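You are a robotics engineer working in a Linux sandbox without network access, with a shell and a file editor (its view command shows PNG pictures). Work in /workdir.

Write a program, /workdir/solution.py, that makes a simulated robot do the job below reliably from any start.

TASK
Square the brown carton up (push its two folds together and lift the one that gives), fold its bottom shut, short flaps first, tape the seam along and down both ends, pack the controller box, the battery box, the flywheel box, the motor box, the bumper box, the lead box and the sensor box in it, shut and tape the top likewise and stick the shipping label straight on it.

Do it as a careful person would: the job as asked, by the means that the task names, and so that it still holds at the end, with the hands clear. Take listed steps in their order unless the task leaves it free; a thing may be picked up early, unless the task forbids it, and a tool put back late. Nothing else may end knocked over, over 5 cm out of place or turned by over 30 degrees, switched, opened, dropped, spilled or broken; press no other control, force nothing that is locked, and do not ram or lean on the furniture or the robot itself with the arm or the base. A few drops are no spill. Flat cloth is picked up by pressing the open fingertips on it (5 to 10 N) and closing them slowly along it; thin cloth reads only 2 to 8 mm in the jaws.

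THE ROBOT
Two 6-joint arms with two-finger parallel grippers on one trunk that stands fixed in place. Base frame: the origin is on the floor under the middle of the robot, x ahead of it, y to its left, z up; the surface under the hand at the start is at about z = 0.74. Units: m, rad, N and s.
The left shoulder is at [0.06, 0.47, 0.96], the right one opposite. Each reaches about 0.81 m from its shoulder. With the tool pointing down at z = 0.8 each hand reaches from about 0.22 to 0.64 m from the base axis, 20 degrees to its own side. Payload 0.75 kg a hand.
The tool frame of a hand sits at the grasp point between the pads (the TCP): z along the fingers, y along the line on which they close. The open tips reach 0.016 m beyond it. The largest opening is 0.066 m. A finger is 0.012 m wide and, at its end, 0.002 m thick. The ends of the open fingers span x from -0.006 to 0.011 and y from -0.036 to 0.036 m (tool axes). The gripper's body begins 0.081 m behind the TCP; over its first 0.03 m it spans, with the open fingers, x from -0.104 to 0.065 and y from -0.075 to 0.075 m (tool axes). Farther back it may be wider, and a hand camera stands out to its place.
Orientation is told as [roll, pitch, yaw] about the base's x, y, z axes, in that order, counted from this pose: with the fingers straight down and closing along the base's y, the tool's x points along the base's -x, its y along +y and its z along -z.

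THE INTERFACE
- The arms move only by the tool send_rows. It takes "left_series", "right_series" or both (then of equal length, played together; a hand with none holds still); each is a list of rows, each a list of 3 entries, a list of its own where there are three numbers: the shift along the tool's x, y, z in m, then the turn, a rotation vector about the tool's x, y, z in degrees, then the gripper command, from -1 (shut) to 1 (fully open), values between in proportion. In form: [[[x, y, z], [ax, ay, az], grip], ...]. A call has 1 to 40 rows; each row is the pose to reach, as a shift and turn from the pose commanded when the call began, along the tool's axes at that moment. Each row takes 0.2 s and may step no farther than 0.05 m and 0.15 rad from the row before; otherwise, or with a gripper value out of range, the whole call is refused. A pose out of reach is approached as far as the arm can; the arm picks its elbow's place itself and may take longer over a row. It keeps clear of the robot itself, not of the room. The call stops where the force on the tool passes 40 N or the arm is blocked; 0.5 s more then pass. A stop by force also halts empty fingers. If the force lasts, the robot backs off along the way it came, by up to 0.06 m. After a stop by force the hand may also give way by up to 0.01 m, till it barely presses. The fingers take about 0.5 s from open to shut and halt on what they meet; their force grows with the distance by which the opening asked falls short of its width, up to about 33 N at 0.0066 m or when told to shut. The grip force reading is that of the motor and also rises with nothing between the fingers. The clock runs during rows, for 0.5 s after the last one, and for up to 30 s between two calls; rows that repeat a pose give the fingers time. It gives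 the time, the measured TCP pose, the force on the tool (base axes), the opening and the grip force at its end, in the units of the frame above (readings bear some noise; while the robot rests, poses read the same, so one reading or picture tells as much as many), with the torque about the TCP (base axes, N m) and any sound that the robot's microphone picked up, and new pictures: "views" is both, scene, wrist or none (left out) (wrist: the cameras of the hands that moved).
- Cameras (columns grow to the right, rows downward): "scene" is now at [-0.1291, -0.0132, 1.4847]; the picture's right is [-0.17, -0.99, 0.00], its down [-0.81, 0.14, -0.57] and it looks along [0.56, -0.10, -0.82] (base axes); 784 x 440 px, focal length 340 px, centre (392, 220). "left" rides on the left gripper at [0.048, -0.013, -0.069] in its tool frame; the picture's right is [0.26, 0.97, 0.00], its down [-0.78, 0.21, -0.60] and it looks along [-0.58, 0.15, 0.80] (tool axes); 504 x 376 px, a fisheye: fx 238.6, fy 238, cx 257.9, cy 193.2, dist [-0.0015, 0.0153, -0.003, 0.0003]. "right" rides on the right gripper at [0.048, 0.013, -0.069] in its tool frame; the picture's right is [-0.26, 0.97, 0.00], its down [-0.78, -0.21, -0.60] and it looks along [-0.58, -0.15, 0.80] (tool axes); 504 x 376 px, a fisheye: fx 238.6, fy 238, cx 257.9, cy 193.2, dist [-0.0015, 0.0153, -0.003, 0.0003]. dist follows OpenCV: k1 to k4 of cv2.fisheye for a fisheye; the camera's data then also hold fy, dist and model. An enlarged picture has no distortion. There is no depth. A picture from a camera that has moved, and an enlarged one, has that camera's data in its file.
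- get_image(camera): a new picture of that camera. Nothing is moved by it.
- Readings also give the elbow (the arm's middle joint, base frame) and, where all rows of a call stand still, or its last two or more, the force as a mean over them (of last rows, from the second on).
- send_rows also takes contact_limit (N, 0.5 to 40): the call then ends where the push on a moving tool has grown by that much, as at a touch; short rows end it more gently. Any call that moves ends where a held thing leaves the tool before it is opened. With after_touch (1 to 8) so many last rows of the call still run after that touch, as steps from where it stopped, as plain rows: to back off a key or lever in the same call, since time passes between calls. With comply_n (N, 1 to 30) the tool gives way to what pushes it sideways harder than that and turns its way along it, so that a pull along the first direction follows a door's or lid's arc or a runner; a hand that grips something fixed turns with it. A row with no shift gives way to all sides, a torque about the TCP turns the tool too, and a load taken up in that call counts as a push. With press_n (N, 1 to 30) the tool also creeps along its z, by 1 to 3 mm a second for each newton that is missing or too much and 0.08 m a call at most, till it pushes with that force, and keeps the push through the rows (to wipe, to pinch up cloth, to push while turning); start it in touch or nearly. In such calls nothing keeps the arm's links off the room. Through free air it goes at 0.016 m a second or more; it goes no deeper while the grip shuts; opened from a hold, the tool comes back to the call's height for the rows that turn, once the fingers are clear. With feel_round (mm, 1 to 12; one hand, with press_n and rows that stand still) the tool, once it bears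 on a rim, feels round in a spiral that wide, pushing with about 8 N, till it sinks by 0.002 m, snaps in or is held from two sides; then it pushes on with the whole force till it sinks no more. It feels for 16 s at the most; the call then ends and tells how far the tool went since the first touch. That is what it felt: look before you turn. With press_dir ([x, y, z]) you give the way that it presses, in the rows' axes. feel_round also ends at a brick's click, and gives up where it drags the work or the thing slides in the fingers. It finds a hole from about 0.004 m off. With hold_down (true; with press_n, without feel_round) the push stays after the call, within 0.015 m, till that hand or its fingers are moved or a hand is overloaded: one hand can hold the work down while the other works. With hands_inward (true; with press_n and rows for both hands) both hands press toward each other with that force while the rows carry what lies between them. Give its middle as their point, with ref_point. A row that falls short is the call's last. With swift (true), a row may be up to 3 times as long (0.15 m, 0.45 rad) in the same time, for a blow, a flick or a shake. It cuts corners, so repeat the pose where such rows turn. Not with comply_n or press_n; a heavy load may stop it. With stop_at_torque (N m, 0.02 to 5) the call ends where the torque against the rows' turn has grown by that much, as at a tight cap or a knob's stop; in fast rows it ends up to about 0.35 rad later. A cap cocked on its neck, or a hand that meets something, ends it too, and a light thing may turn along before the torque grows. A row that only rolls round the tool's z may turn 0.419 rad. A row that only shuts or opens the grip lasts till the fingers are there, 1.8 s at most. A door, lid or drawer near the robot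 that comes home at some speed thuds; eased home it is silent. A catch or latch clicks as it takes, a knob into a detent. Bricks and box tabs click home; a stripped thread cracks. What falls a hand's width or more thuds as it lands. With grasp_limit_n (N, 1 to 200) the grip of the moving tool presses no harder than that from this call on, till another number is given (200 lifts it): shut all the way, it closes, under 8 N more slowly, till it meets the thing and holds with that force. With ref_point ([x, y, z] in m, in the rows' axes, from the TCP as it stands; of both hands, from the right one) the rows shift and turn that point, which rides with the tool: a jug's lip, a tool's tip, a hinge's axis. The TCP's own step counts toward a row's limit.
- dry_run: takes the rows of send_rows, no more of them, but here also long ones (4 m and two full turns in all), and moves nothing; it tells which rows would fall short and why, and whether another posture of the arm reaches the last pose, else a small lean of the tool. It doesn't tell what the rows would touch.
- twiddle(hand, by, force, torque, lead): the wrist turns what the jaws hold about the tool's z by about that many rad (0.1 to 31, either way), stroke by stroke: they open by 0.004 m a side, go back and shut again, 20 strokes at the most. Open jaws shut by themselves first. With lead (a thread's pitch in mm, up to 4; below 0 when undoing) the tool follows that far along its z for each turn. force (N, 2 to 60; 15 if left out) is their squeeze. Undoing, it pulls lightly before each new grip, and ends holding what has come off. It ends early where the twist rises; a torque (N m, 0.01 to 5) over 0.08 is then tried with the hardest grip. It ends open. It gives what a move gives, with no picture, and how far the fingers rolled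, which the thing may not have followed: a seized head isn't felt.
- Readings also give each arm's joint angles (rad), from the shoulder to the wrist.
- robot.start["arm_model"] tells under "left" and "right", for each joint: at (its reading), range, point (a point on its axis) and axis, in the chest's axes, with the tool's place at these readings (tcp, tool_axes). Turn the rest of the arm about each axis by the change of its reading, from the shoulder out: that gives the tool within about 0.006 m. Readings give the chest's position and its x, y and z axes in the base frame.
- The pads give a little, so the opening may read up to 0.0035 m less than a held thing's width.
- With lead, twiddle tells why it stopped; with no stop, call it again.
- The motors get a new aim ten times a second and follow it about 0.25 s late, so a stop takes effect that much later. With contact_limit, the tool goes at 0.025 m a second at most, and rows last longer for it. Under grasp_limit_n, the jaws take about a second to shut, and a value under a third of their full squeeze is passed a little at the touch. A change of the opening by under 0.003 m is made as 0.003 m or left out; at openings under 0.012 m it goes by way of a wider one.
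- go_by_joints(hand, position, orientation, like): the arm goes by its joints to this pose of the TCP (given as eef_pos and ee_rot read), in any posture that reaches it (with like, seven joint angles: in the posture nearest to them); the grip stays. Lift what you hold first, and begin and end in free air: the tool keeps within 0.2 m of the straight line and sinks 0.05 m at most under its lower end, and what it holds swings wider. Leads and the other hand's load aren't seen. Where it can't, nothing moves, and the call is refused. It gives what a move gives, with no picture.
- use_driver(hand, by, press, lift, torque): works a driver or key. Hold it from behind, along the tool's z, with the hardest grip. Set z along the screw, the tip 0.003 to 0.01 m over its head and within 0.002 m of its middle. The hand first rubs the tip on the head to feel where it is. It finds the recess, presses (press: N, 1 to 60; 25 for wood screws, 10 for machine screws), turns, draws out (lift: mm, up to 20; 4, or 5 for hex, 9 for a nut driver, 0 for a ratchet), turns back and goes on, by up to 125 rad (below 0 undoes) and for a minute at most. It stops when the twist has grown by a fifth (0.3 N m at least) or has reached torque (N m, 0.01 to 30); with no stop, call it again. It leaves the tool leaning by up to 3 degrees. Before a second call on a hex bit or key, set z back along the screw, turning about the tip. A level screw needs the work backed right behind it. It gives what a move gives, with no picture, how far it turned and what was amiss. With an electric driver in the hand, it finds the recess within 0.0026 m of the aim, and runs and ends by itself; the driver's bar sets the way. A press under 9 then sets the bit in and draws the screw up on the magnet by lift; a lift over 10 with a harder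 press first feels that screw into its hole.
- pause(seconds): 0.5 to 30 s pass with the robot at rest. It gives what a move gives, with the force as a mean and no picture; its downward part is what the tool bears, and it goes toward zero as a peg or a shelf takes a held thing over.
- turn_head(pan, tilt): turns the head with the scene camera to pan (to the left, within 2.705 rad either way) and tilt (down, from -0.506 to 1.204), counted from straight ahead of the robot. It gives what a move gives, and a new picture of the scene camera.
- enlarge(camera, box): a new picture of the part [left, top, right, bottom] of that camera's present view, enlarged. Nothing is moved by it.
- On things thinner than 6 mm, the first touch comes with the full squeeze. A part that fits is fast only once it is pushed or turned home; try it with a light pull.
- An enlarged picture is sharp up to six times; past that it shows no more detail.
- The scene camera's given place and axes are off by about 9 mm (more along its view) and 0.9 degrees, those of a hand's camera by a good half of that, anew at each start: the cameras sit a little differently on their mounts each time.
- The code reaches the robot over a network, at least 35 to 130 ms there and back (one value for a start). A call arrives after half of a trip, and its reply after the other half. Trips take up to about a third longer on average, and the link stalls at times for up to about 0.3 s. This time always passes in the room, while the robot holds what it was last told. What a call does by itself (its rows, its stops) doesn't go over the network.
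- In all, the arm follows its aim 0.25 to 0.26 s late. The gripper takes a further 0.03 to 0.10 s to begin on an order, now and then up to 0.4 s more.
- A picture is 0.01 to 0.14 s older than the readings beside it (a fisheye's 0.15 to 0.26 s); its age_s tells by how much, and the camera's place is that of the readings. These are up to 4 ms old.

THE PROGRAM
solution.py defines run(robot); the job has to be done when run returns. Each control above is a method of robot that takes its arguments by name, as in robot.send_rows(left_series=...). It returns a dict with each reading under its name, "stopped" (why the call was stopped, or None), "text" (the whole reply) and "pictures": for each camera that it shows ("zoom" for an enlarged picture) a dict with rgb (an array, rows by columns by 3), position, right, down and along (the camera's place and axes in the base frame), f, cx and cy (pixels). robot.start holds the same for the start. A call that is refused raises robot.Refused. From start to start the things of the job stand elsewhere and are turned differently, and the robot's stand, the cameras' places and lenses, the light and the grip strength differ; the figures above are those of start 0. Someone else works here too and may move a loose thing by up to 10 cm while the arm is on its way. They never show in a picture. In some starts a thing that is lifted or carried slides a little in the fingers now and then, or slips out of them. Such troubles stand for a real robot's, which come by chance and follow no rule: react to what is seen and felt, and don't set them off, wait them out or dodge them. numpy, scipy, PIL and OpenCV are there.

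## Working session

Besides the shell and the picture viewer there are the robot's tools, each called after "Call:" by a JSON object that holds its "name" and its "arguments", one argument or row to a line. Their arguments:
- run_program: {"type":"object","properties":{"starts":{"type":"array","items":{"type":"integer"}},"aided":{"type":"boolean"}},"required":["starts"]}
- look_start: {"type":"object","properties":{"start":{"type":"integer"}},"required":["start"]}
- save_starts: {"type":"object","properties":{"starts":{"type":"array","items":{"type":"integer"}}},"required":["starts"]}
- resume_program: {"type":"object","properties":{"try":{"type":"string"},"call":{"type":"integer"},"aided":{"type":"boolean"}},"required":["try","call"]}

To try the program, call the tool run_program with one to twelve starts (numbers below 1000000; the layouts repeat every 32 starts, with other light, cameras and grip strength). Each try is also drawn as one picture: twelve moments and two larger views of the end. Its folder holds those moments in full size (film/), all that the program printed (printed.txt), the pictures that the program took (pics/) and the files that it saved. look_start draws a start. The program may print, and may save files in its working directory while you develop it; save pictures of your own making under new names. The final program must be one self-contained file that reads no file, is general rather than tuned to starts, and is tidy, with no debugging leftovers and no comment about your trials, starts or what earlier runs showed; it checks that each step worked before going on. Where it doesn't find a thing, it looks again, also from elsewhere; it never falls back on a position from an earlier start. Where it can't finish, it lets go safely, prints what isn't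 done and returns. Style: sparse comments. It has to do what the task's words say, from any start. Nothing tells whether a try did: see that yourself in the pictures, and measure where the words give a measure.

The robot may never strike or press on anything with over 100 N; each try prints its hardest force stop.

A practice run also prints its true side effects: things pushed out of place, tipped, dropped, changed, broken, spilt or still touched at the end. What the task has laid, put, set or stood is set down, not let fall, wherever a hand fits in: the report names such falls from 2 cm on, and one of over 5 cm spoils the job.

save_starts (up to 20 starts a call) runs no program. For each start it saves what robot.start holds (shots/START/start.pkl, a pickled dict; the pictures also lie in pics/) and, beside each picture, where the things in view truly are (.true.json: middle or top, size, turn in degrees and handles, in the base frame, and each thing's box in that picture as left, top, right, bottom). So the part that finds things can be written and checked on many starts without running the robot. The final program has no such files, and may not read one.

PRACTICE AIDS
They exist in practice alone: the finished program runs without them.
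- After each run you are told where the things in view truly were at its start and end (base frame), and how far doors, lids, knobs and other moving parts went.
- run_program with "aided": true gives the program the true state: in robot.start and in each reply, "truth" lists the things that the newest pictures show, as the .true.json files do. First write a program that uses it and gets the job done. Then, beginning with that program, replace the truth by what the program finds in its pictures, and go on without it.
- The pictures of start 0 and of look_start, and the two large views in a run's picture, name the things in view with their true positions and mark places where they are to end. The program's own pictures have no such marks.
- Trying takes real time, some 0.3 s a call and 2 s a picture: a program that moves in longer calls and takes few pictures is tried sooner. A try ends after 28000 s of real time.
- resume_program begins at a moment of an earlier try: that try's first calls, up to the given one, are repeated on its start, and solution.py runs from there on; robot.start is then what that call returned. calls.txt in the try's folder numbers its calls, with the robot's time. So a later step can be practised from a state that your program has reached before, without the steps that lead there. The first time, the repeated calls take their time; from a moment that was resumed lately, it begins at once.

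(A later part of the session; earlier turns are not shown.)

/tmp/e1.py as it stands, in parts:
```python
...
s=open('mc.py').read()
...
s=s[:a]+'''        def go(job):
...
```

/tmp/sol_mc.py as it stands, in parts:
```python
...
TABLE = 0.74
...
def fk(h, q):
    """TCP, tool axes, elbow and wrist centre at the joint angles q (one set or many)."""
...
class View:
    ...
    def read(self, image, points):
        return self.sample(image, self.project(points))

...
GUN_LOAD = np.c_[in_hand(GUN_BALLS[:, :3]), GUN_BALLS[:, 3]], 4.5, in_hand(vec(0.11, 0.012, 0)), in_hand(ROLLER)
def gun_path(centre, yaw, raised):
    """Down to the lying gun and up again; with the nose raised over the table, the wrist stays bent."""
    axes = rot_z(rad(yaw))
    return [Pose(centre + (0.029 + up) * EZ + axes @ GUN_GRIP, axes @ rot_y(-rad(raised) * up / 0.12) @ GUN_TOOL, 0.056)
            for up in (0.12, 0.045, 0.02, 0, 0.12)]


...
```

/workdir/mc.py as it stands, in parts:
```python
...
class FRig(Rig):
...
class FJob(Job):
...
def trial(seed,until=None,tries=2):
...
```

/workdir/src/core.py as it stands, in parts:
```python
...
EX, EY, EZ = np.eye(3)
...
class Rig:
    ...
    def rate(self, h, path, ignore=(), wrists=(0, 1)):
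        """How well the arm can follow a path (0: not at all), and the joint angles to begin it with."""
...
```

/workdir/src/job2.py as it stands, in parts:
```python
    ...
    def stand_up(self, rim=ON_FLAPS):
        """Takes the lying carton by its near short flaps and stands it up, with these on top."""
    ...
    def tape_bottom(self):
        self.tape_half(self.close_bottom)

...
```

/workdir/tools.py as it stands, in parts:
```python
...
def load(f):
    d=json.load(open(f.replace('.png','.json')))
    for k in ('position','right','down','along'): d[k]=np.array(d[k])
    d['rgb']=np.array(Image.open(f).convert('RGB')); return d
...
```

Call:
{"name": "run_program", "arguments": {
  "starts": [51,62,95],
  "aided": true
}}

```text
start 51: the program ran to its end; ended at 769 s after 369 calls; force stops 0; side effects: none; picture: runs/132_start51/film.png
truly, at the start (base frame, m): brown carton middle [0.387, -0.07, 0.742], turned -86.0 degrees; controller box middle [0.351, 0.132, 0.752], turned 172.0 degrees; brown carton inside top [0.342, -0.073, 0.828], turned -86.0 degrees; battery box middle [0.527, 0.158, 0.756], turned 140.0 degrees; flywheel box middle [0.608, -0.109, 0.75], turned -21.0 degrees; motor box middle [0.377, 0.212, 0.759], turned 175.0 degrees; bumper box middle [0.551, 0.299, 0.754], turned -69.0 degrees; lead box middle [0.633, 0.152, 0.753], turned -56.0 degrees; sensor box middle [0.468, 0.353, 0.751], turned 34.0 degrees; shipping label middle [0.738, -0.342, 0.815], turned -100.0 degrees; brown carton front bottom flap middle [0.293, -0.076, 0.742], turned to 0.0 degrees (shut 90.0, open 0.0); brown carton left bottom flap middle [0.295, -0.041, 0.749], turned to 0.0 degrees (shut 90.0, open 0.0); brown carton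 left wall middle [0.385, -0.035, 0.749], turned to 2.0 degrees (shut 90.0, open 0.0); brown carton back bottom flap middle [0.304, -0.246, 0.752], turned to 0.0 degrees (shut 90.0, open 0.0); brown carton back wall middle [0.398, -0.24, 0.752], turned to 178.0 degrees (shut 90.0, open 0.0); brown carton left top flap middle [0.474, -0.029, 0.749], turned to 0.0 degrees (shut 90.0, open 0.0)
truly, at the end (base frame, m): brown carton middle [0.332, -0.186, 0.876], turned -54.0 degrees; controller box middle [0.41, 0.424, 0.752], turned 2.0 degrees; brown carton inside top [0.403, -0.135, 0.921], turned -54.0 degrees; battery box middle [0.336, 0.334, 0.756], turned 0.0 degrees; flywheel box middle [0.323, 0.243, 0.75], turned 90.0 degrees; motor box middle [0.322, 0.426, 0.759], turned -90.0 degrees; bumper box middle [0.551, 0.299, 0.754], turned -69.0 degrees; lead box middle [0.633, 0.152, 0.753], turned -56.0 degrees; sensor box middle [0.468, 0.353, 0.751], turned 34.0 degrees; shipping label middle [0.738, -0.342, 0.815], turned -100.0 degrees; red tape gun middle [0.495, -0.472, 0.769], turned 28.0 degrees; brown carton right wall middle [0.473, -0.231, 0.876], turned to 92.1 degrees (shut 90.0, open 0.0); brown carton right bottom flap middle [0.446, -0.197, 0.92], turned to 94.3 degrees (shut 90.0, open 0.0); brown carton front bottom flap middle [0.367, -0.161, 0.927], turned to 90.4 degrees (shut 90.0, open 0.0)
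truly, parts that move: brown carton front bottom flap turns from 90 (shut) to 0 (open) degrees: 0 at the start, -0.2 to 90.4 on the way, 90.4 at the end; brown carton left bottom flap turns from 90 (shut) to 0 (open) degrees: 0 at the start, -0.7 to 152.6 on the way, 92.4 at the end; brown carton left wall turns from 90 (shut) to 0 (open) degrees: 2 at the start, 2 to 94.4 on the way, 92.1 at the end; brown carton back bottom flap turns from 90 (shut) to 0 (open) degrees: 0 at the start, 0 to 90.3 on the way, 90.3 at the end; brown carton back wall turns from 90 (shut) to 0 (open) degrees: 178 at the start, 45 to 178 on the way, 87.9 at the end; brown carton left top flap turns from 90 (shut) to 0 (open) degrees: 0 at the start, 0 to 0 on the way, 0 at the end; brown carton right bottom flap turns from 90 (shut) to 0 (open) degrees: -0 at the start, -0.9 to 155.1 on the way, 94.3 at the end; brown carton front top flap turns from 90 (shut) to 0 (open) degrees: 0 at the start, 0 to 0.9 on the way, 0.7 at the end

start 62: the program ran to its end; ended at 624 s after 319 calls; force stops 1, the hardest at 40 N; side effects: none; picture: runs/132_start62/film.png
truly, at the start (base frame, m): brown carton middle [0.378, -0.008, 0.742], turned -75.0 degrees; controller box middle [0.397, 0.246, 0.752], turned 104.0 degrees; brown carton inside top [0.335, -0.019, 0.828], turned -75.0 degrees; battery box middle [0.302, 0.368, 0.756], turned -69.0 degrees; flywheel box middle [0.518, 0.182, 0.75], turned 3.0 degrees; motor box middle [0.63, 0.084, 0.759], turned -172.0 degrees; bumper box middle [0.625, 0.194, 0.754], turned -87.0 degrees; lead box middle [0.596, -0.044, 0.753], turned 35.0 degrees; sensor box middle [0.517, 0.337, 0.751], turned 160.0 degrees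; shipping label middle [0.67, -0.338, 0.815], turned -108.0 degrees; brown carton left top flap middle [0.456, 0.05, 0.749], turned to 0.0 degrees (shut 90.0, open 0.0); brown carton left wall middle [0.369, 0.026, 0.749], turned to 2.0 degrees (shut 90.0, open 0.0); brown carton left bottom flap middle [0.282, 0.003, 0.749], turned to 0.0 degrees (shut 90.0, open 0.0); brown carton front bottom flap middle [0.288, -0.032, 0.742], turned to 0.0 degrees (shut 90.0, open 0.0); brown carton front top flap middle [0.469, 0.017, 0.742], turned to 0.0 degrees (shut 90.0, open 0.0); brown carton back bottom flap middle [0.332, -0.196, 0.752], turned to 0.0 degrees (shut 90.0, open 0.0)
truly, at the end (base frame, m): brown carton middle [0.409, -0.108, 0.742], turned -87.0 degrees; controller box middle [0.385, 0.48, 0.752], turned -179.0 degrees; brown carton inside top [0.364, -0.11, 0.828], turned -87.0 degrees; battery box middle [0.302, 0.368, 0.756], turned -69.0 degrees; flywheel box middle [0.491, 0.464, 0.75], turned 0.0 degrees; motor box middle [0.402, 0.3, 0.759], turned 90.0 degrees; bumper box middle [0.625, 0.194, 0.754], turned -87.0 degrees; lead box middle [0.419, 0.373, 0.753], turned 179.0 degrees; sensor box middle [0.517, 0.337, 0.751], turned 160.0 degrees; shipping label middle [0.67, -0.338, 0.815], turned -108.0 degrees; red tape gun middle [0.406, -0.474, 0.769], turned 6.0 degrees; brown carton right bottom flap middle [0.33, -0.316, 0.76], turned to 0.3 degrees (shut 90.0, open 0.0); brown carton back bottom flap middle [0.324, -0.279, 0.782], turned to 0.0 degrees (shut 90.0, open 0.0); brown carton right wall middle [0.42, -0.311, 0.76], turned to 12.4 degrees (shut 90.0, open 0.0); brown carton back wall middle [0.418, -0.274, 0.782], turned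 to 167.6 degrees (shut 90.0, open 0.0); brown carton right top flap middle [0.509, -0.306, 0.76], turned to 0.1 degrees (shut 90.0, open 0.0)
truly, parts that move: brown carton left top flap turns from 90 (shut) to 0 (open) degrees: 0 at the start, 0 to 0 on the way, 0 at the end; brown carton left wall turns from 90 (shut) to 0 (open) degrees: 2 at the start, 2 to 61.8 on the way, 12.4 at the end; brown carton left bottom flap turns from 90 (shut) to 0 (open) degrees: 0 at the start, 0 to 0.1 on the way, 0.1 at the end; brown carton front bottom flap turns from 90 (shut) to 0 (open) degrees: 0 at the start, 0 to 0.9 on the way, 0.6 at the end; brown carton front top flap turns from 90 (shut) to 0 (open) degrees: 0 at the start, 0 to 0.8 on the way, 0.7 at the end; brown carton back bottom flap turns from 90 (shut) to 0 (open) degrees: 0 at the start, 0 to 0 on the way, 0 at the end; brown carton back wall turns from 90 (shut) to 0 (open) degrees: 178 at the start, 118.2 to 178 on the way, 167.6 at the end; brown carton back top flap turns from 90 (shut) to 0 (open) degrees: 0 at the start, 0 to 0.1 on the way, 0.1 at the end
Trouble: the two hands find no posture for their work.
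Trouble: the two hands find no posture for their work.
Trouble: the two hands find no posture for their work.
Trouble: the two hands find no posture for their work.

start 95: the program ran to its end; ended at 607 s after 274 calls; force stops 0; side effects: none; picture: runs/132_start95/film.png
truly, at the start (base frame, m): brown carton middle [0.436, 0.087, 0.742], turned -87.0 degrees; controller box middle [0.411, 0.301, 0.752], turned -19.0 degrees; brown carton inside top [0.391, 0.084, 0.828], turned -87.0 degrees; battery box middle [0.343, 0.426, 0.756], turned -164.0 degrees; flywheel box middle [0.581, 0.361, 0.75], turned -9.0 degrees; motor box middle [0.315, 0.278, 0.759], turned 2.0 degrees; bumper box middle [0.619, 0.232, 0.754], turned 150.0 degrees; lead box middle [0.636, 0.078, 0.753], turned -40.0 degrees; sensor box middle [0.464, 0.411, 0.751], turned -108.0 degrees; shipping label middle [0.657, -0.202, 0.815], turned -76.0 degrees; brown carton back bottom flap middle [0.35, -0.088, 0.752], turned to 0.0 degrees (shut 90.0, open 0.0); brown carton front bottom flap middle [0.342, 0.082, 0.742], turned to 0.0 degrees (shut 90.0, open 0.0); brown carton left wall middle [0.434, 0.122, 0.749], turned to 2.0 degrees (shut 90.0, open 0.0); brown carton back wall middle [0.444, -0.083, 0.752], turned to 178.0 degrees (shut 90.0, open 0.0); brown carton left bottom flap middle [0.344, 0.117, 0.749], turned to 0.0 degrees (shut 90.0, open 0.0); brown carton left top flap middle [0.524, 0.126, 0.749], turned to 0.0 degrees (shut 90.0, open 0.0)
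truly, at the end (base frame, m): brown carton middle [0.335, -0.186, 0.876], turned -53.0 degrees; controller box middle [0.411, 0.301, 0.752], turned -19.0 degrees; brown carton inside top [0.404, -0.134, 0.921], turned -53.0 degrees; battery box middle [0.343, 0.426, 0.756], turned -164.0 degrees; flywheel box middle [0.581, 0.361, 0.75], turned -9.0 degrees; motor box middle [0.315, 0.278, 0.759], turned 2.0 degrees; bumper box middle [0.619, 0.232, 0.754], turned 150.0 degrees; lead box middle [0.636, 0.078, 0.753], turned -40.0 degrees; sensor box middle [0.464, 0.411, 0.751], turned -108.0 degrees; shipping label middle [0.657, -0.202, 0.815], turned -76.0 degrees; red tape gun middle [0.417, -0.406, 0.769], turned 3.0 degrees; brown carton right wall middle [0.476, -0.23, 0.876], turned to 91.0 degrees (shut 90.0, open 0.0); brown carton right bottom flap middle [0.45, -0.197, 0.92], turned to 94.0 degrees (shut 90.0, open 0.0); brown carton front bottom flap middle [0.369, -0.161, 0.927], turned to 90.4 degrees (shut 90.0, open 0.0)
truly, parts that move: brown carton back bottom flap turns from 90 (shut) to 0 (open) degrees: 0 at the start, -0.5 to 90.4 on the way, 90.4 at the end; brown carton front bottom flap turns from 90 (shut) to 0 (open) degrees: 0 at the start, 0 to 90.5 on the way, 90.4 at the end; brown carton left wall turns from 90 (shut) to 0 (open) degrees: 2 at the start, 2 to 95.9 on the way, 91 at the end; brown carton back wall turns from 90 (shut) to 0 (open) degrees: 178 at the start, 45 to 178 on the way, 89 at the end; brown carton left bottom flap turns from 90 (shut) to 0 (open) degrees: 0 at the start, -1.6 to 153.9 on the way, 93.6 at the end; brown carton left top flap turns from 90 (shut) to 0 (open) degrees: 0 at the start, 0 to 0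 on the way, 0 at the end; brown carton back top flap turns from 90 (shut) to 0 (open) degrees: 0 at the start, 0 to 0 on the way, 0 at the end; brown carton front top flap turns from 90 (shut) to 0 (open) degrees: 0 at the start, 0 to 0.5 on the way, 0.5 at the end
```

```bash
cd /workdir && awk '/CK clear/{f=1} f' runs/132_start62/log.txt | cut -c1-170 | head -40; echo; awk '/CK clear/{f=1} f' runs/132_start95/log.txt | cut -c1-170 | sed '/CK square/q'; awk '/CK stand_up/{f=1} f' runs/132_start51/log.txt | cut -c1-150 | grep -v "^  #" | tail -22
```

```text
CK clear #202 t=387
   tube [ 0.377 -0.006] -74 shear 2 share 0.97 err [-2.  3.] 1 2.0 2.0
agree 1.88 {'left': (0, 0, 0, 0), 'right': (0, 0, 0, 0)}
   tube [ 0.377 -0.005] -74 shear 2 share 0.94 err [-1.  3.] 1 2.0 2.0
   tube [0.389 0.038] -92 shear 2 share 0.99 err [-1.  2.] 0 2.0 2.0
agree 1.69 {'left': (np.float64(0.135),), 'right': (np.float64(0.135),)}
   tube [0.39  0.038] -92 shear 2 share 0.99 err [-1.  2.] 0 2.0 2.0
touch left 0.9 [-0.002  0.003 -0.007] [-11.1   9.5  16.1]
touch right 1.4 [ 0.    -0.    -0.005] [-10.   -4.1  16.1]
  squeeze 0.018 apart 0.4203 F -11 11 z 0.0048 0.0233 178.0
  squeeze 0.024 apart 0.4218 F -12 13 z 0.0043 0.0222 178.0
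  squeeze 0.030 apart 0.4206 F -18 16 z 0.0046 0.0206 172.8
  squeeze 0.036 apart 0.4207 F -23 18 z 0.0047 0.0214 172.7
  squeeze 0.042 apart 0.4212 F -26 22 z 0.0046 0.0208 172.9
  squeeze 0.048 apart 0.4206 F -29 24 z 0.0045 0.0201 173.2
gives True 0.3955 138.0
   #239 send_rows STOP stopped in row 8 (left hand): the force on the tool passed its limit at 40 N (the readings are from after the stop); the
   tube [ 0.397 -0.038] -90 shear 20 share 0.96 err [1. 2.] 0 2.0 20.7
FAIL #245 square:1789>agree:519 Cramped('the two hands find no posture for their work')
   tube [ 0.397 -0.038] -90 shear 20 share 0.96 err [1. 2.] 0 2.0 20.7
FAIL #250 square:1789>agree:519 Cramped('the two hands find no posture for their work')
   gun share 1.00 (array([6., 7.]), 1)
   gun share 1.00 (array([6., 7.]), 1)
   gun share 1.00 (array([6., 7.]), 1)
gun #264 t=490 r tip[ 0.368 -0.384  0.752] e[ 2. -0. -1.] r[ 0.  0. -0.] F[-3. -1.  3.] w21.8
   tube [ 0.401 -0.015] -85 shear 14 share 0.98 err [-0.  2.] 1 2.0 20.7
agree 1.67 {'left': (np.float64(0.09),), 'right': (np.float64(0.09),)}
   tube [ 0.401 -0.015] -85 shear 14 share 0.98 err [-0.  3.] 1 2.0 15.5
gives True 0.3856 167.4
   T back wall=168
   T back wall=168
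bent #288 t=548 r tip[ 0.409 -0.119  0.842] e[-1.  3.  0.] r[1. 0. 0.] F[-3. -4.  0.] w0.0
   tube [ 0.409 -0.105] -87 shear 53 share 0.51 err [-0.  0.] 0 2.0 12.4
agree 1.66 {'left': (np.float64(0.0),), 'right': (np.float64(0.0),)}
   tube [ 0.409 -0.105] -87 shear 53 share 0.52 err [-0.  0.] 0 2.0 12.4
gives True 0.3633 167.6
   T back wall=168
   T back wall=168
bent #304 t=598 r tip[ 0.408 -0.119  0.841] e[-2.  2. -1.] r[ 0.  0. -0.] F[-2. -5.  0.] w0.0
   tube [ 0.409 -0.105] -86 shear 11 share 0.94 err [1. 3.] 1 2.0 12.4

CK clear #93 t=215
   tube [0.435 0.087] -87 shear 2 share 0.99 err [-1.  1.] 0 2.0 2.0
agree 1.87 {'left': (0, 0, 0, 0), 'right': (0, 0, 0, 0)}
   tube [0.436 0.087] -87 shear 2 share 0.98 err [-0.  1.] 0 2.0 2.0
   tube [ 0.401 -0.   ] -93 shear 2 share 0.99 err [-1.  1.] 0 2.0 2.0
agree 1.68 {'left': (np.float64(0.105),), 'right': (np.float64(0.105),)}
   tube [ 0.401 -0.   ] -93 shear 2 share 0.99 err [-1.  1.] 0 2.0 2.0
touch left -1.1 [ 0.002  0.001 -0.005] [-11.3  10.3  14.3]
touch right 1.4 [ 0.    -0.001 -0.005] [-4.8 -0.9 14.4]
  squeeze 0.018 apart 0.4225 F -12 12 z 0.0060 0.0224 178.0
  squeeze 0.024 apart 0.4231 F -17 15 z 0.0051 0.0226 178.0
  squeeze 0.030 apart 0.4214 F -19 18 z 0.0055 0.0214 171.6
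  squeeze 0.036 apart 0.4214 F -25 21 z 0.0060 0.0217 171.4
  squeeze 0.042 apart 0.4213 F -27 26 z 0.0056 0.0211 171.8
gives True 0.3926 135.2
   T back wall=92
   T back wall=45
bent #133 t=302 r tip[ 0.401 -0.123  0.864] e[ 6. -1. 22.] r[ 1. -2. -1.] F[-2. -9. 19.] w0.0
   tube [ 0.397 -0.104] -92 shear 90 share 0.94 err [-2.  3.] 0 90.9 90.9
CK square #138 t=319
  flap 72 lead {'left': 21, 'right': 3} 62.7 73.1
  flap 81 lead {'left': 16, 'right': 6} 72.2 82.7
  flap 90 lead {'left': 14, 'right': 8} 84.1 89.5
long #302 t=632 l tip[ 0.389 -0.088  0.936] e[ 4. -1. 21.] r[-2. -1.  0.] F[ 4. -2.  5.] w0.0
long #302 t=632 r tip[ 0.368 -0.137  0.936] e[-0.  6. 15.] r[ 2. -2.  1.] F[-4.  3. 14.] w39.6
   T back b=90; back t=0; front b=90; front t=1; left b=92; left t=0; right b=94; right t=0
hold #309 t=650 l tip[ 0.355 -0.084  0.936] e[0. 0. 2.] r[-1.  0.  0.] F[-1.  1. 16.] w65.9
heights [0.008 0.008]
   carton [ 0.398 -0.136] 126 (90, 90, 90, 90) share 0.91 err [-3. -0.] 0 tilt None bb90 bw88 fb90 lb92 lw92 rb94 rw90
   gun share 1.00 (array([ 3., -0.]), 1)
   gun share 1.00 (array([ 3., -1.]), 1)
gun #317 t=661 r tip[ 0.464 -0.517  0.754] e[ 2. -4.  1.] r[-1. -0. -0.] F[-2.  1.  3.] w21.7
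slant 16
   #324 go_by_joints REFUSED it found no way there; nothing moved
   jump [-20.   6. 127.  56.  33. -95.] [-22.  12. 116.  -3.  -8. -80.]
   #325 send_rows: right hand out of reach, approached as far as the arm can: row 21 (row 21: the arm can't take that pose from this posture; short by
   carton [ 0.401 -0.136] 126 (90, 90, 90, 90) share 0.89 err [-2. -1.] 0 tilt None bb90 bw88 fb90 lb92 lw92 rb94 rw92
seam [0.55 0.54 0.54 0.54 0.54 0.55 0.53 0.53 0.53 0.01 0.02 0.01]
   all_card 1.0
taped [0.32 0.22 0.2 ]
CK tape_bottom1 #367 t=769
DONE
```

```bash
cd /workdir && sed -n '/    def swing/,/^$/p;/    def jump/,/^$/p;/    def travel/,/^$/p;/    def route/,/^$/p;/    def play/,/^$/p;/    def enter/,/^$/p;/    def rest/,/^$/p' src/core.py; sed -n '/^def gun_path/,/^$/p' src/paths.py
```

```text
    def play(self, tracks, **options):
        """Sends each hand's list of (joint angles, opening, push) as rows; False if the robot stopped short."""
        rows, self.heard = {h: [] for h in tracks}, []
        before = {h: self.arm[h].sent for h in tracks}
        for step in zip(*tracks.values()):
            after = {h: self.arm[h].command(q, push) for h, (q, _, push) in zip(tracks, step)}
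            n = max(self.rows_needed(h, before[h], after[h], 0.045, 0.135, 1) for h in tracks)
            for h, (_, gap, _) in zip(tracks, step):
                rows[h] += [(q, gap) for q in np.linspace(before[h], after[h], n + 1)[1:]]
            before = after
        for i in range(0, len(rows[next(iter(rows))]), 40):
            series = {}
            for h in tracks:
                arm, part = self.arm[h], rows[h][i:i + 40]
                p0, R0 = fk(h, arm.sent)[:2]
                p, R = fk(h, np.array([q for q, _ in part]))[:2]
                series[h + "_series"] = [[a.tolist(), b.tolist(), float(np.clip(2 * gap / OPEN - 1, -1, 1))] for a, b, (_, gap)
                                         in zip((p - p0) @ R0, np.degrees(logm(R0.T @ R)), part)]
                arm.sent, arm.gap = part[-1]
            self.last = self.robot.send_rows(**series, **options)
            self.heard += re.findall(r"\w+", self.last["text"])
            astray = any(np.abs(self.joints(h) - self.arm[h].sent).max() > 0.7 for h in tracks)
            if self.last["stopped"] or astray or "out of reach" in self.last["text"]:
                for h in HANDS if self.last["stopped"] else tracks:
                    self.arm[h].lose(self.joints(h))
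                return False
        return True

    def route(self, h, goal):
        start = self.arm[h].want
        ends = self.clearance(h, np.array([start, goal])) - 0.003

    def jump(self, h, q):
        """The robot's own joint move: it passes the straight wrist, and leaves the command exactly known."""
        arm = self.arm[h]
        sent = arm.command(q, np.zeros(3))
        p, R = fk(h, sent)[:2]
        try:
            self.last = self.robot.go_by_joints(hand=h, position=p.tolist(), like=np.insert(sent, 2, 0).tolist(),
                                                orientation=Rotation.from_matrix(R @ DOWN).as_euler("xyz").tolist())
        except self.robot.Refused:
            log("   jump", np.degrees(self.joints(h)).round(), np.degrees(q).round())  #D
            arm.lose(self.joints(h))
            return False
        if self.last["stopped"] or np.abs(self.joints(h) - sent).max() > 0.3:
            arm.lose(self.joints(h))
            return False
        arm.sent, arm.anchored = sent, True
        return True

    def swing(self, h, goal, pace):
        arm = self.arm[h]
        start = arm.want
        if start[4] * goal[4] < 0 or min(abs(start[4]), abs(goal[4])) < 0.2:
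            n = self.rows_needed(h, start, goal, 0.25, 1.5)
            if all(self.jump(h, q) for q in np.linspace(start, goal, n + 1)[1:]):
                return True
            if self.last["stopped"]:
                return False
            start, pace = arm.want, 0.5
        n = self.rows_needed(h, start, goal, 0.034 * pace, 0.1 * pace) + 2
        ease = [t - np.sin(2 * np.pi * t) / (4 * np.pi) for t in np.arange(1, n + 1) / n]
        return self.play({h: [(start + (goal - start) * t, arm.gap, np.zeros(3)) for t in ease]})

    def travel(self, h, goal, pace=1.0):
        """Through free air to these joint angles."""
        arm = self.arm[h]
        for _ in range(4):
            arm.trim = np.zeros(6)
            if np.abs(goal - arm.want).max() < 1e-3 or all(self.swing(h, q, pace) for q in self.route(h, goal)):
                if not arm.anchored:
                    self.jump(h, goal)
                return
        raise Failed(f"the {h} arm is held up on its way")

    def enter(self, goals, gap):
        self.grip(**{h: gap for h in goals})
        for h in sorted(goals, key=lambda h: -self.clearance(h, goals[h][None])[0]):
            self.travel(h, goals[h])

    def rest(self, *hands):
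        for h in hands:
            self.travel(h, REST)
def gun_path(centre, yaw, raised):
    """Down to the lying gun and up again; with the nose raised over the table, the wrist stays bent."""
    axes = rot_z(rad(yaw))
    return [Pose(centre + (0.029 + up) * EZ + axes @ GUN_GRIP, axes @ rot_y(-rad(raised) * up / 0.12) @ GUN_TOOL, 0.056)
            for up in (0.12, 0.045, 0.02, 0, 0.12)]
```

```bash
cd /workdir && ls runs/131_start51; sed -n '/    def route/,/    def jump/p' src/core.py | head -40; sed -n '/    def choose/,/    def agree/p;/    def rate/,/^$/p;/    def ranked/,/^$/p;/    def clearance/,/^$/p' src/core.py; grep -n "^GUN_\|^REST" src/*.py
```

```text
calls.txt
film
film.png
pics
printed.txt
solution.py
    def route(self, h, goal):
        start = self.arm[h].want
        ends = self.clearance(h, np.array([start, goal])) - 0.003

        def free(a, b):
            Q = np.linspace(a, b, int(np.abs((b - a) * vec(25, 25, 20, 8, 10, 6)).max()) + 3)
            need = np.minimum(ends[0] + 0.02 * norm(Q - start), ends[1] + 0.02 * norm(Q - goal))
            return (self.clearance(h, Q) > np.minimum(need, 0.02)).all()

        if free(start, goal):
            return [goal]
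        out, back = [], []
        for spread in (0.15, 0.3, 0.5, 0.8):
            mix = np.clip(self.random.uniform(-0.3, 1.3, (80, 1)), 0, 1)
            vias = start + (goal - start) * mix + self.random.normal(0, spread, (80, 6)) - spread * np.eye(6)[1]
            vias = vias[(margin(vias) > 0.1) & (self.clearance(h, vias) > 0.03)]
            for via in sorted(vias, key=lambda q: norm(q - start) + norm(q - goal))[:30]:
                reached, leads = free(start, via), free(via, goal)
                if reached and leads:
                    return [via, goal]
                out, back = out + [via] * int(reached), back + [via] * int(leads)
            for a, b in sorted(itertools.product(out, back), key=lambda ab: norm(ab[0] - ab[1]))[:20]:
                if free(a, b):
                    return [a, b, goal]
        raise Cramped(f"no free way for the {h} arm")

    def jump(self, h, q):
    def clearance(self, h, Q, ignore=(), gap=None):
        """Least distance of the arm and its load from the table, the things and the other arm, for each posture."""
        centres, radii = self.arm[h].balls(Q, gap)
        height = centres[..., 2] - TABLE + 0.015 * (np.arange(len(radii)) < 4)
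        gaps = [height + ("table" in ignore)] + [b.distance(centres) for name, b in self.things.items() if name not in ignore]
        if OTHER[h] not in ignore:
            theirs, sizes = self.arm[OTHER[h]].balls(self.joints(OTHER[h])[None])
            gaps.append((norm(centres[:, :, None] - theirs[0]) - sizes).min(-1))
        column = shoulder(h) + (centres[:, -1] - shoulder(h)) * vec(-0.2, 0, 0.2, 0.4, 0.6)[:, None, None]
        own = (norm(centres[:, :-5] - column[:, :, None]) - radii[:-5]).min((0, 2)) - 0.07
        return np.minimum((np.min(gaps, 0) - radii).min(-1), own)

    def rate(self, h, path, ignore=(), wrists=(0, 1)):
        """How well the arm can follow a path (0: not at all), and the joint angles to begin it with."""
        arm, best = self.arm[h], (0.0, None)
        if not margin(arm.postures(path)).max(0).min() > 0.03:
            return best
        path = densify(path)
        gap = max(arm.gap if a.gap is None else a.gap for a in path)
        for q in arm.postures(path[:1])[wrists, 0]:
            Q = arm.track(path, q)
            joints = min(margin(Q).min() - 0.03, Q[:, 2].min() - 0.4, 0.3)
            wrist = min(np.abs(Q[:, 4]).min() - 0.1, 0.9 - np.abs(np.diff(Q, axis=0)).max(initial=0), 0.3)
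            room = min(20 * self.clearance(h, Q, ignore, gap).min(), 0.3) if joints > 0 and wrist > 0 else 0
            if room > 0:
                score = 1 + np.sqrt(0.3 * vec(joints, wrist, room)).sum() - 0.005 * np.abs(q - arm.want).sum()
                best = max(best, (score, q), key=lambda b: b[0])
        return best

    def ranked(self, h, build, options, cost=None, ignore=()):
        """(option, first joint angles) for the options whose paths the arm can follow, the best first."""
        rated = [(*self.rate(h, build(*option), ignore), option) for option in options]
        rated = [(score - (cost(*option) if cost else 0), option, q) for score, q, option in rated if score]
        return [(option, q) for _, option, q in sorted(rated, key=lambda r: -r[0])]

    def choose(self, h, build, options, cost=None, ignore=()):
        found = self.ranked(h, build, options, cost, ignore)
        if not found:
            raise Cramped(f"the {h} hand finds no posture for its work")
        return found[0]

    def agree(self, build, shared, own=((),), cost=None, ignore=()):
src/core.py:25:REST = np.array([-0.3, -0.36, 1.9, 0.0, 1.4, 0.0])
src/paths.py:91:GUN_TOOL = leant(-EX, 36)
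src/paths.py:92:GUN_GRIP = vec(0.04, 0, -0.012) - 0.01 * GUN_TOOL[:, 2]
src/paths.py:94:GUN_BALLS = np.array([(-0.045, 0, 0, 0.022), (0.19, -0.012, 0, 0.03), (0.222, -0.025, 0, 0.026)]
src/paths.py:102:GUN_LOAD = np.c_[in_hand(GUN_BALLS[:, :3]), GUN_BALLS[:, 3]], 4.5, in_hand(vec(0.11, 0.012, 0)), in_hand(ROLLER)
src/see.py:41:GUN_RESTS = (0, 0, 0.029), (90, 8, 0.02), (180, 4, 0.022), (270, 20, 0.032), (270, -48, 0.168)
```

```bash
cd /workdir && cat > gt.py <<'EOF'
# where the carried gun travels: least distance from the table's edges, height, jumps
exec(open('/workdir/mc.py').read().split("if __name__")[0])
def rec(s,h,Q,tag):
    a=s.arm[h]; j=s.job
    if h=='right' and len(a.load) and j.gun_out and len(a.load)>4:
        p,R=fk(h,np.array(Q))[:2]; m=p+R@GUN_LOAD[2]; j.tr+=[(*k,tag) for k in m]
_sw,_pl=FRig.swing,FRig.play
def swing(s,h,goal,pace):
    st=s.arm[h].want; rec(s,h,np.linspace(st,goal,12),1+(st[4]*goal[4]<0 or min(abs(st[4]),abs(goal[4]))<.2)); return _sw(s,h,goal,pace)
FRig.swing=swing; FJob.tr=[]
def f(seed):
    FJob.tr=[]; j,res=trial(seed,'lay_down'); T=np.array(j.tr); e=j.edges
    return f"{seed} g({j.L['gun'][0][0]:.2f},{j.L['gun'][0][1]:.2f},{j.L['gun'][1]:.0f}) near{(T[:,0]-e[0]).min():.2f} right{(T[:,1]-e[1]+1.28).min():.2f} h{T[:,2].max()-TABLE:.2f} J{int((T[:,3]==2).sum()/12)}/{int(len(T)/12)}"
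if __name__=='__main__':
    import multiprocessing as mp
    with mp.Pool(2) as p: R=p.map(f,eval(sys.argv[1]))
    for i in range(0,len(R),3): print(' | '.join(R[i:i+3]))
EOF
time python3 gt.py 'range(32)'; python3 - <<'EOF'
import pickle; L=pickle.load(open('/workdir/lay.pkl','rb')); print(L[19]['edges'])
EOF
```

```text
0 g(0.38,-0.43,-11) near0.19 right0.34 h0.50 J0/7 | 1 g(0.36,-0.50,3) near0.21 right0.35 h0.42 J0/4 | 2 g(0.35,-0.47,12) near0.20 right0.34 h0.42 J0/6
3 g(0.35,-0.42,1) near0.15 right0.32 h0.54 J0/8 | 4 g(0.38,-0.52,11) near0.22 right0.30 h0.42 J0/4 | 5 g(0.35,-0.48,14) near0.20 right0.34 h0.42 J0/5
6 g(0.40,-0.42,-0) near0.16 right0.28 h0.45 J0/6 | 7 g(0.40,-0.38,6) near0.12 right0.30 h0.56 J0/7 | 8 g(0.42,-0.55,-1) near0.22 right0.29 h0.42 J0/4
9 g(0.37,-0.33,-11) near0.25 right0.29 h0.52 J5/6 | 10 g(0.36,-0.52,-7) near0.22 right0.31 h0.42 J0/4 | 11 g(0.36,-0.43,6) near0.18 right0.32 h0.48 J0/7
12 g(0.34,-0.44,20) near0.19 right0.34 h0.42 J0/6 | 13 g(0.40,-0.44,-8) near0.16 right0.29 h0.47 J0/6 | 14 g(0.37,-0.56,25) near0.22 right0.10 h0.42 J3/6
15 g(0.34,-0.43,6) near0.19 right0.33 h0.48 J0/7 | 16 g(0.34,-0.38,-1) near0.17 right0.30 h0.53 J0/8 | 17 g(0.34,-0.48,8) near0.20 right0.33 h0.42 J0/6
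18 g(0.36,-0.34,-8) near0.22 right0.27 h0.45 J6/8 | 19 g(0.41,-0.53,29) near0.23 right0.17 h0.46 J3/6 | 20 g(0.35,-0.44,-3) near0.18 right0.30 h0.50 J0/7
21 g(0.35,-0.47,-4) near0.22 right0.37 h0.44 J0/5 | 22 g(0.35,-0.51,-11) near0.22 right0.26 h0.44 J0/4 | 23 g(0.35,-0.53,8) near0.21 right0.33 h0.42 J0/4
24 g(0.38,-0.44,-5) near0.19 right0.31 h0.46 J0/6 | 25 g(0.41,-0.45,7) near0.17 right0.31 h0.42 J0/4 | 26 g(0.42,-0.38,19) near0.19 right0.30 h0.42 J0/6
27 g(0.32,-0.49,6) near0.18 right0.37 h0.42 J0/4 | 28 g(0.36,-0.47,12) near0.22 right0.34 h0.42 J0/6 | 29 g(0.39,-0.43,19) near0.21 right0.29 h0.42 J0/6
30 g(0.33,-0.39,7) near0.17 right0.35 h0.52 J0/8 | 31 g(0.33,-0.42,2) near0.17 right0.22 h0.50 J0/9
(np.float64(0.23400000000000007), np.float64(0.5050000000000001))
real	1m0.192s
user	1m57.656s
sys	0m0.208s
```

```bash
cd /workdir && cat > solution.py <<'EOF'
import numpy as np
def run(robot):
    s=robot.start
    print(s["text"][:160].replace("\n"," | "), s["right_eef_pos"], s["right_grip_width"], np.degrees(s["right_joint angles"]).round(), s["stopped"])
    robot.get_image(camera="scene")
EOF
```

```text
(no output)
```

Call:
{"name": "resume_program", "arguments": {
  "try": "131_start51",
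  "call": 355
}}

```text
start 51: the program ran to its end; ended at 724 s after 1 calls; force stops 0; side effects: sp gun on the floor; sp carton back bottom is still touched; sp carton front bottom is still touched; picture: runs/133_start51/film.png
truly, at the start (base frame, m): brown carton middle [0.387, -0.07, 0.742], turned -86.0 degrees; controller box middle [0.351, 0.132, 0.752], turned 172.0 degrees; brown carton inside top [0.342, -0.073, 0.828], turned -86.0 degrees; battery box middle [0.527, 0.158, 0.756], turned 140.0 degrees; flywheel box middle [0.608, -0.109, 0.75], turned -21.0 degrees; motor box middle [0.377, 0.212, 0.759], turned 175.0 degrees; bumper box middle [0.551, 0.299, 0.754], turned -69.0 degrees; lead box middle [0.633, 0.152, 0.753], turned -56.0 degrees; sensor box middle [0.468, 0.353, 0.751], turned 34.0 degrees; shipping label middle [0.738, -0.342, 0.815], turned -100.0 degrees; brown carton front bottom flap middle [0.293, -0.076, 0.742], turned to 0.0 degrees (shut 90.0, open 0.0); brown carton left bottom flap middle [0.295, -0.041, 0.749], turned to 0.0 degrees (shut 90.0, open 0.0); brown carton left wall middle [0.385, -0.035, 0.749], turned to 2.0 degrees (shut 90.0, open 0.0); brown carton back bottom flap middle [0.304, -0.246, 0.752], turned to 0.0 degrees (shut 90.0, open 0.0); brown carton back wall middle [0.398, -0.24, 0.752], turned to 178.0 degrees (shut 90.0, open 0.0); brown carton left top flap middle [0.474, -0.029, 0.749], turned to 0.0 degrees (shut 90.0, open 0.0)
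truly, at the end (base frame, m): brown carton middle [0.327, -0.186, 0.876], turned -54.0 degrees; controller box middle [0.338, 0.319, 0.752], turned 1.0 degrees; brown carton inside top [0.398, -0.135, 0.921], turned -54.0 degrees; battery box middle [0.343, 0.243, 0.756], turned 0.0 degrees; flywheel box middle [0.413, 0.427, 0.75], turned -90.0 degrees; motor box middle [0.325, 0.424, 0.759], turned 90.0 degrees; bumper box middle [0.551, 0.299, 0.754], turned -69.0 degrees; lead box middle [0.633, 0.152, 0.753], turned -56.0 degrees; sensor box middle [0.468, 0.353, 0.751], turned 34.0 degrees; shipping label middle [0.738, -0.342, 0.815], turned -100.0 degrees; brown carton left bottom flap middle [0.351, -0.068, 0.921], turned to 93.3 degrees (shut 90.0, open 0.0); brown carton left wall middle [0.324, -0.034, 0.876], turned to 92.1 degrees (shut 90.0, open 0.0); brown carton back bottom flap middle [0.429, -0.104, 0.929], turned to 87.2 degrees (shut 90.0, open 0.0); brown carton front bottom flap middle [0.362, -0.161, 0.929], turned to 87.1 degrees (shut 90.0, open 0.0); brown carton back wall middle [0.464, -0.079, 0.876], turned to 87.9 degrees (shut 90.0, open 0.0); brown carton left top flap middle [0.324, -0.034, 0.787], turned to 0.0 degrees (shut 90.0, open 0.0)
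truly, parts that move: brown carton front bottom flap turns from 90 (shut) to 0 (open) degrees: 0 at the start, -0.2 to 90.4 on the way, 87.1 at the end; brown carton left bottom flap turns from 90 (shut) to 0 (open) degrees: 0 at the start, -1.7 to 153.6 on the way, 93.3 at the end; brown carton left wall turns from 90 (shut) to 0 (open) degrees: 2 at the start, 2 to 135 on the way, 92.1 at the end; brown carton back bottom flap turns from 90 (shut) to 0 (open) degrees: 0 at the start, -0.1 to 90.4 on the way, 87.2 at the end; brown carton back wall turns from 90 (shut) to 0 (open) degrees: 178 at the start, 45 to 178 on the way, 87.9 at the end; brown carton left top flap turns from 90 (shut) to 0 (open) degrees: 0 at the start, 0 to 0 on the way, 0 at the end; brown carton front top flap turns from 90 (shut) to 0 (open) degrees: 0 at the start, -2.2 to 1.5 on the way, -2.2 at the end; brown carton back top flap turns from 90 (shut) to 0 (open) degrees: 0 at the start, 0 to 1.4 on the way, 1.4 at the end
t: 723.7 | left_eef_pos: [0.3518, -0.0637, 0.9438] | left_ee_rot: [0.016, -0.764, -1.267] | left_force: [1.2, -0.2, 4.5] | left_ft_torque: [-0.02, 0.04, 0.0] | left_grip_ [0.6347, -0.6077, 1.1269] 0.0 [-23.  13.   0.  96. -67. -34. -65.] None
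```

```bash
cd /workdir && grep -n "^LOW\|^HIGH\|^LIMITS\|^RANGE" src/core.py; cat > /tmp/g3.py <<'EOF'
exec(open('/workdir/gt.py').read().split("def f(seed)")[0])
np.set_printoptions(precision=2,suppress=True,linewidth=150)
_s2=FRig.swing
def sw(s,h,goal,pace):
    a=s.arm[h]; j=s.job
    if h=='right' and j.gun_out and len(a.load)>4 and j.strips==0:
        Q=np.linspace(a.want,goal,5); p,R=fk(h,Q)[:2]; m=p+R@GUN_LOAD[2]-TABLE*EZ
        print('  ',np.degrees(a.want).round().astype(int),np.degrees(goal).round().astype(int),*[str(k) for k in m[[0,2,4]]])
    return _s2(s,h,goal,pace)
FRig.swing=sw
for seed in eval(sys.argv[1]):
    j,res=trial(seed,'stand_up'); c,y=j.gun; print(seed,c[:2],round(y),'edges',np.array(j.edges))
    print('   ',[(r,w,round(j.rig.rate("right",gun_path(c,y,r),("handle","roll","table","left"),[w])[0],2)) for r in (0,10,20,30) for w in (0,1)])
    j.stand_up(); j.tape_bottom()
EOF
python3 /tmp/g3.py '[9,14,18,19,4,7]'; python3 - <<'EOF'
import pickle,numpy as np
s=pickle.load(open('/workdir/shots/0/start.pkl','rb')); m=s['arm_model']['right']
print([np.degrees(j['range']).round().tolist() for j in (m['joints'] if 'joints' in m else m)] if not isinstance(m,dict) or 'joints' in m else m.keys())
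EOF
```

```text
22:LIMITS = np.array([[-3.054, 3.054], [-1.815, 1.2217], [0.035, 3.106],
9 [ 0.37 -0.33] -11 edges [0.22 0.65]
    [(0, 0, np.float64(1.87)), (0, 1, np.float64(1.86)), (10, 0, np.float64(1.87)), (10, 1, np.float64(1.87)), (20, 0, np.float64(1.87)), (20, 1, np.float64(1.87)), (30, 0, np.float64(1.86)), (30, 1, np.float64(1.87))]
   [ 35   1 135 -56  31  93] [ 32  -3 106 -73  17  68] [ 0.48 -0.34  0.15] [ 0.55 -0.26  0.28] [ 0.58 -0.21  0.44]
   [ 32  -3 106 -73  17  68] [  -8   28   79 -108  -70  -46] [ 0.58 -0.21  0.44] [ 0.61 -0.18  0.37] [ 0.57 -0.33  0.23]
   [  14    2   74 -135  -62  -13] [ 35   1 135 -56  31  93] [ 0.47 -0.21  0.42] [ 0.53 -0.12  0.4 ] [ 0.48 -0.34  0.15]
14 [ 0.37 -0.56] 25 edges [0.25 0.5 ]
    [(0, 0, np.float64(1.88)), (0, 1, np.float64(1.87)), (10, 0, np.float64(1.87)), (10, 1, np.float64(1.87)), (20, 0, np.float64(1.87)), (20, 1, np.float64(1.87)), (30, 0, np.float64(1.87)), (30, 1, np.float64(1.87))]
   [-27  -1 137  56  34 -98] [-21  20  95 -87 -62 -56] [ 0.46 -0.5   0.15] [ 0.61 -0.63  0.23] [ 0.6  -0.44  0.27]
   [-21  20  95 -87 -62 -56] [ -14   26   84 -108  -72  -48] [ 0.6  -0.44  0.27] [ 0.58 -0.4   0.25] [ 0.56 -0.38  0.23]
   [   8   -2   79 -133  -64  -15] [ -27   -1  137 -124  -34   82] [ 0.47 -0.25  0.42] [ 0.5  -0.35  0.29] [ 0.46 -0.5   0.15]
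18 [ 0.36 -0.34] -8 edges [0.24 0.65]
    [(0, 0, np.float64(1.87)), (0, 1, np.float64(1.86)), (10, 0, np.float64(1.87)), (10, 1, np.float64(1.87)), (20, 0, np.float64(1.86)), (20, 1, np.float64(1.87)), (30, 0, np.float64(1.83)), (30, 1, np.float64(1.87))]
   [ 33  -2 138 -58  27  90] [  -3    7   98 -105  -52  -19] [ 0.47 -0.34  0.15] [ 0.56 -0.23  0.29] [ 0.53 -0.29  0.32]
   [  -3    7   98 -105  -52  -19] [ -11   25   85 -107  -69  -48] [ 0.53 -0.29  0.32] [ 0.55 -0.32  0.28] [ 0.56 -0.35  0.23]
   [  12   -2   78 -135  -61  -12] [ 28  -4 115 -86   3  56] [ 0.47 -0.23  0.42] [ 0.49 -0.13  0.44] [ 0.54 -0.18  0.37]
   [ 28  -4 115 -86   3  56] [ 33  -2 138 -58  27  90] [ 0.54 -0.18  0.37] [ 0.53 -0.25  0.26] [ 0.47 -0.34  0.15]
19 [ 0.41 -0.53] 29 edges [0.23 0.51]
    [(0, 0, np.float64(1.88)), (0, 1, np.float64(1.87)), (10, 0, np.float64(1.87)), (10, 1, np.float64(1.87)), (20, 0, np.float64(1.87)), (20, 1, np.float64(1.87)), (30, 0, np.float64(1.87)), (30, 1, np.float64(1.87))]
   [-19   4 130  55  32 -92] [-18  -8 106  -2  -1 -79] [ 0.5  -0.46  0.15] [ 0.57 -0.55  0.26] [ 0.61 -0.58  0.45]
   [-18  -8 106  -2  -1 -79] [ -14   26   84 -108  -72  -48] [ 0.61 -0.58  0.45] [ 0.67 -0.47  0.43] [ 0.56 -0.38  0.23]
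   [   8   -2   79 -133  -64  -15] [ -19    4  130 -125  -32   88] [ 0.47 -0.25  0.42] [ 0.51 -0.33  0.3 ] [ 0.5  -0.46  0.15]
4 [ 0.38 -0.52] 11 edges [0.25 0.5 ]
    [(0, 0, np.float64(1.73)), (0, 1, np.float64(1.79)), (10, 0, np.float64(1.78)), (10, 1, np.float64(1.86)), (20, 0, np.float64(1.79)), (20, 1, np.float64(1.88)), (30, 0, np.float64(1.75)), (30, 1, np.float64(1.88))]
   [-18  -4 147 -77 -21  54] [ -14   26   84 -108  -72  -48] [ 0.48 -0.48  0.16] [ 0.55 -0.38  0.24] [ 0.56 -0.38  0.23]
   [   8   -2   79 -133  -64  -15] [-18  -4 147 -77 -21  54] [ 0.47 -0.25  0.42] [ 0.51 -0.3   0.33] [ 0.48 -0.48  0.16]
7 [ 0.4  -0.38] 6 edges [0.3 0.6]
    [(0, 0, np.float64(1.47)), (0, 1, np.float64(1.59)), (10, 0, np.float64(1.61)), (10, 1, np.float64(1.75)), (20, 0, np.float64(1.68)), (20, 1, np.float64(1.83)), (30, 0, np.float64(1.57)), (30, 1, np.float64(1.83))]
   [ 20   3 147  26 -28 -15] [  0   2 122 -23 -43 -23] [ 0.5  -0.36  0.17] [ 0.57 -0.35  0.3 ] [ 0.59 -0.36  0.42]
   [  0   2 122 -23 -43 -23] [ -14   29   78 -109  -73  -46] [ 0.59 -0.36  0.42] [ 0.59 -0.31  0.37] [ 0.58 -0.38  0.23]
   [   8    1   75 -133  -64  -15] [ 20   3 147  26 -28 -15] [ 0.49 -0.25  0.42] [ 0.5  -0.17  0.45] [ 0.5  -0.36  0.17]
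dict_keys(['at', 'range', 'point', 'axis', 'slides', 'tcp', 'tool_axes'])
```

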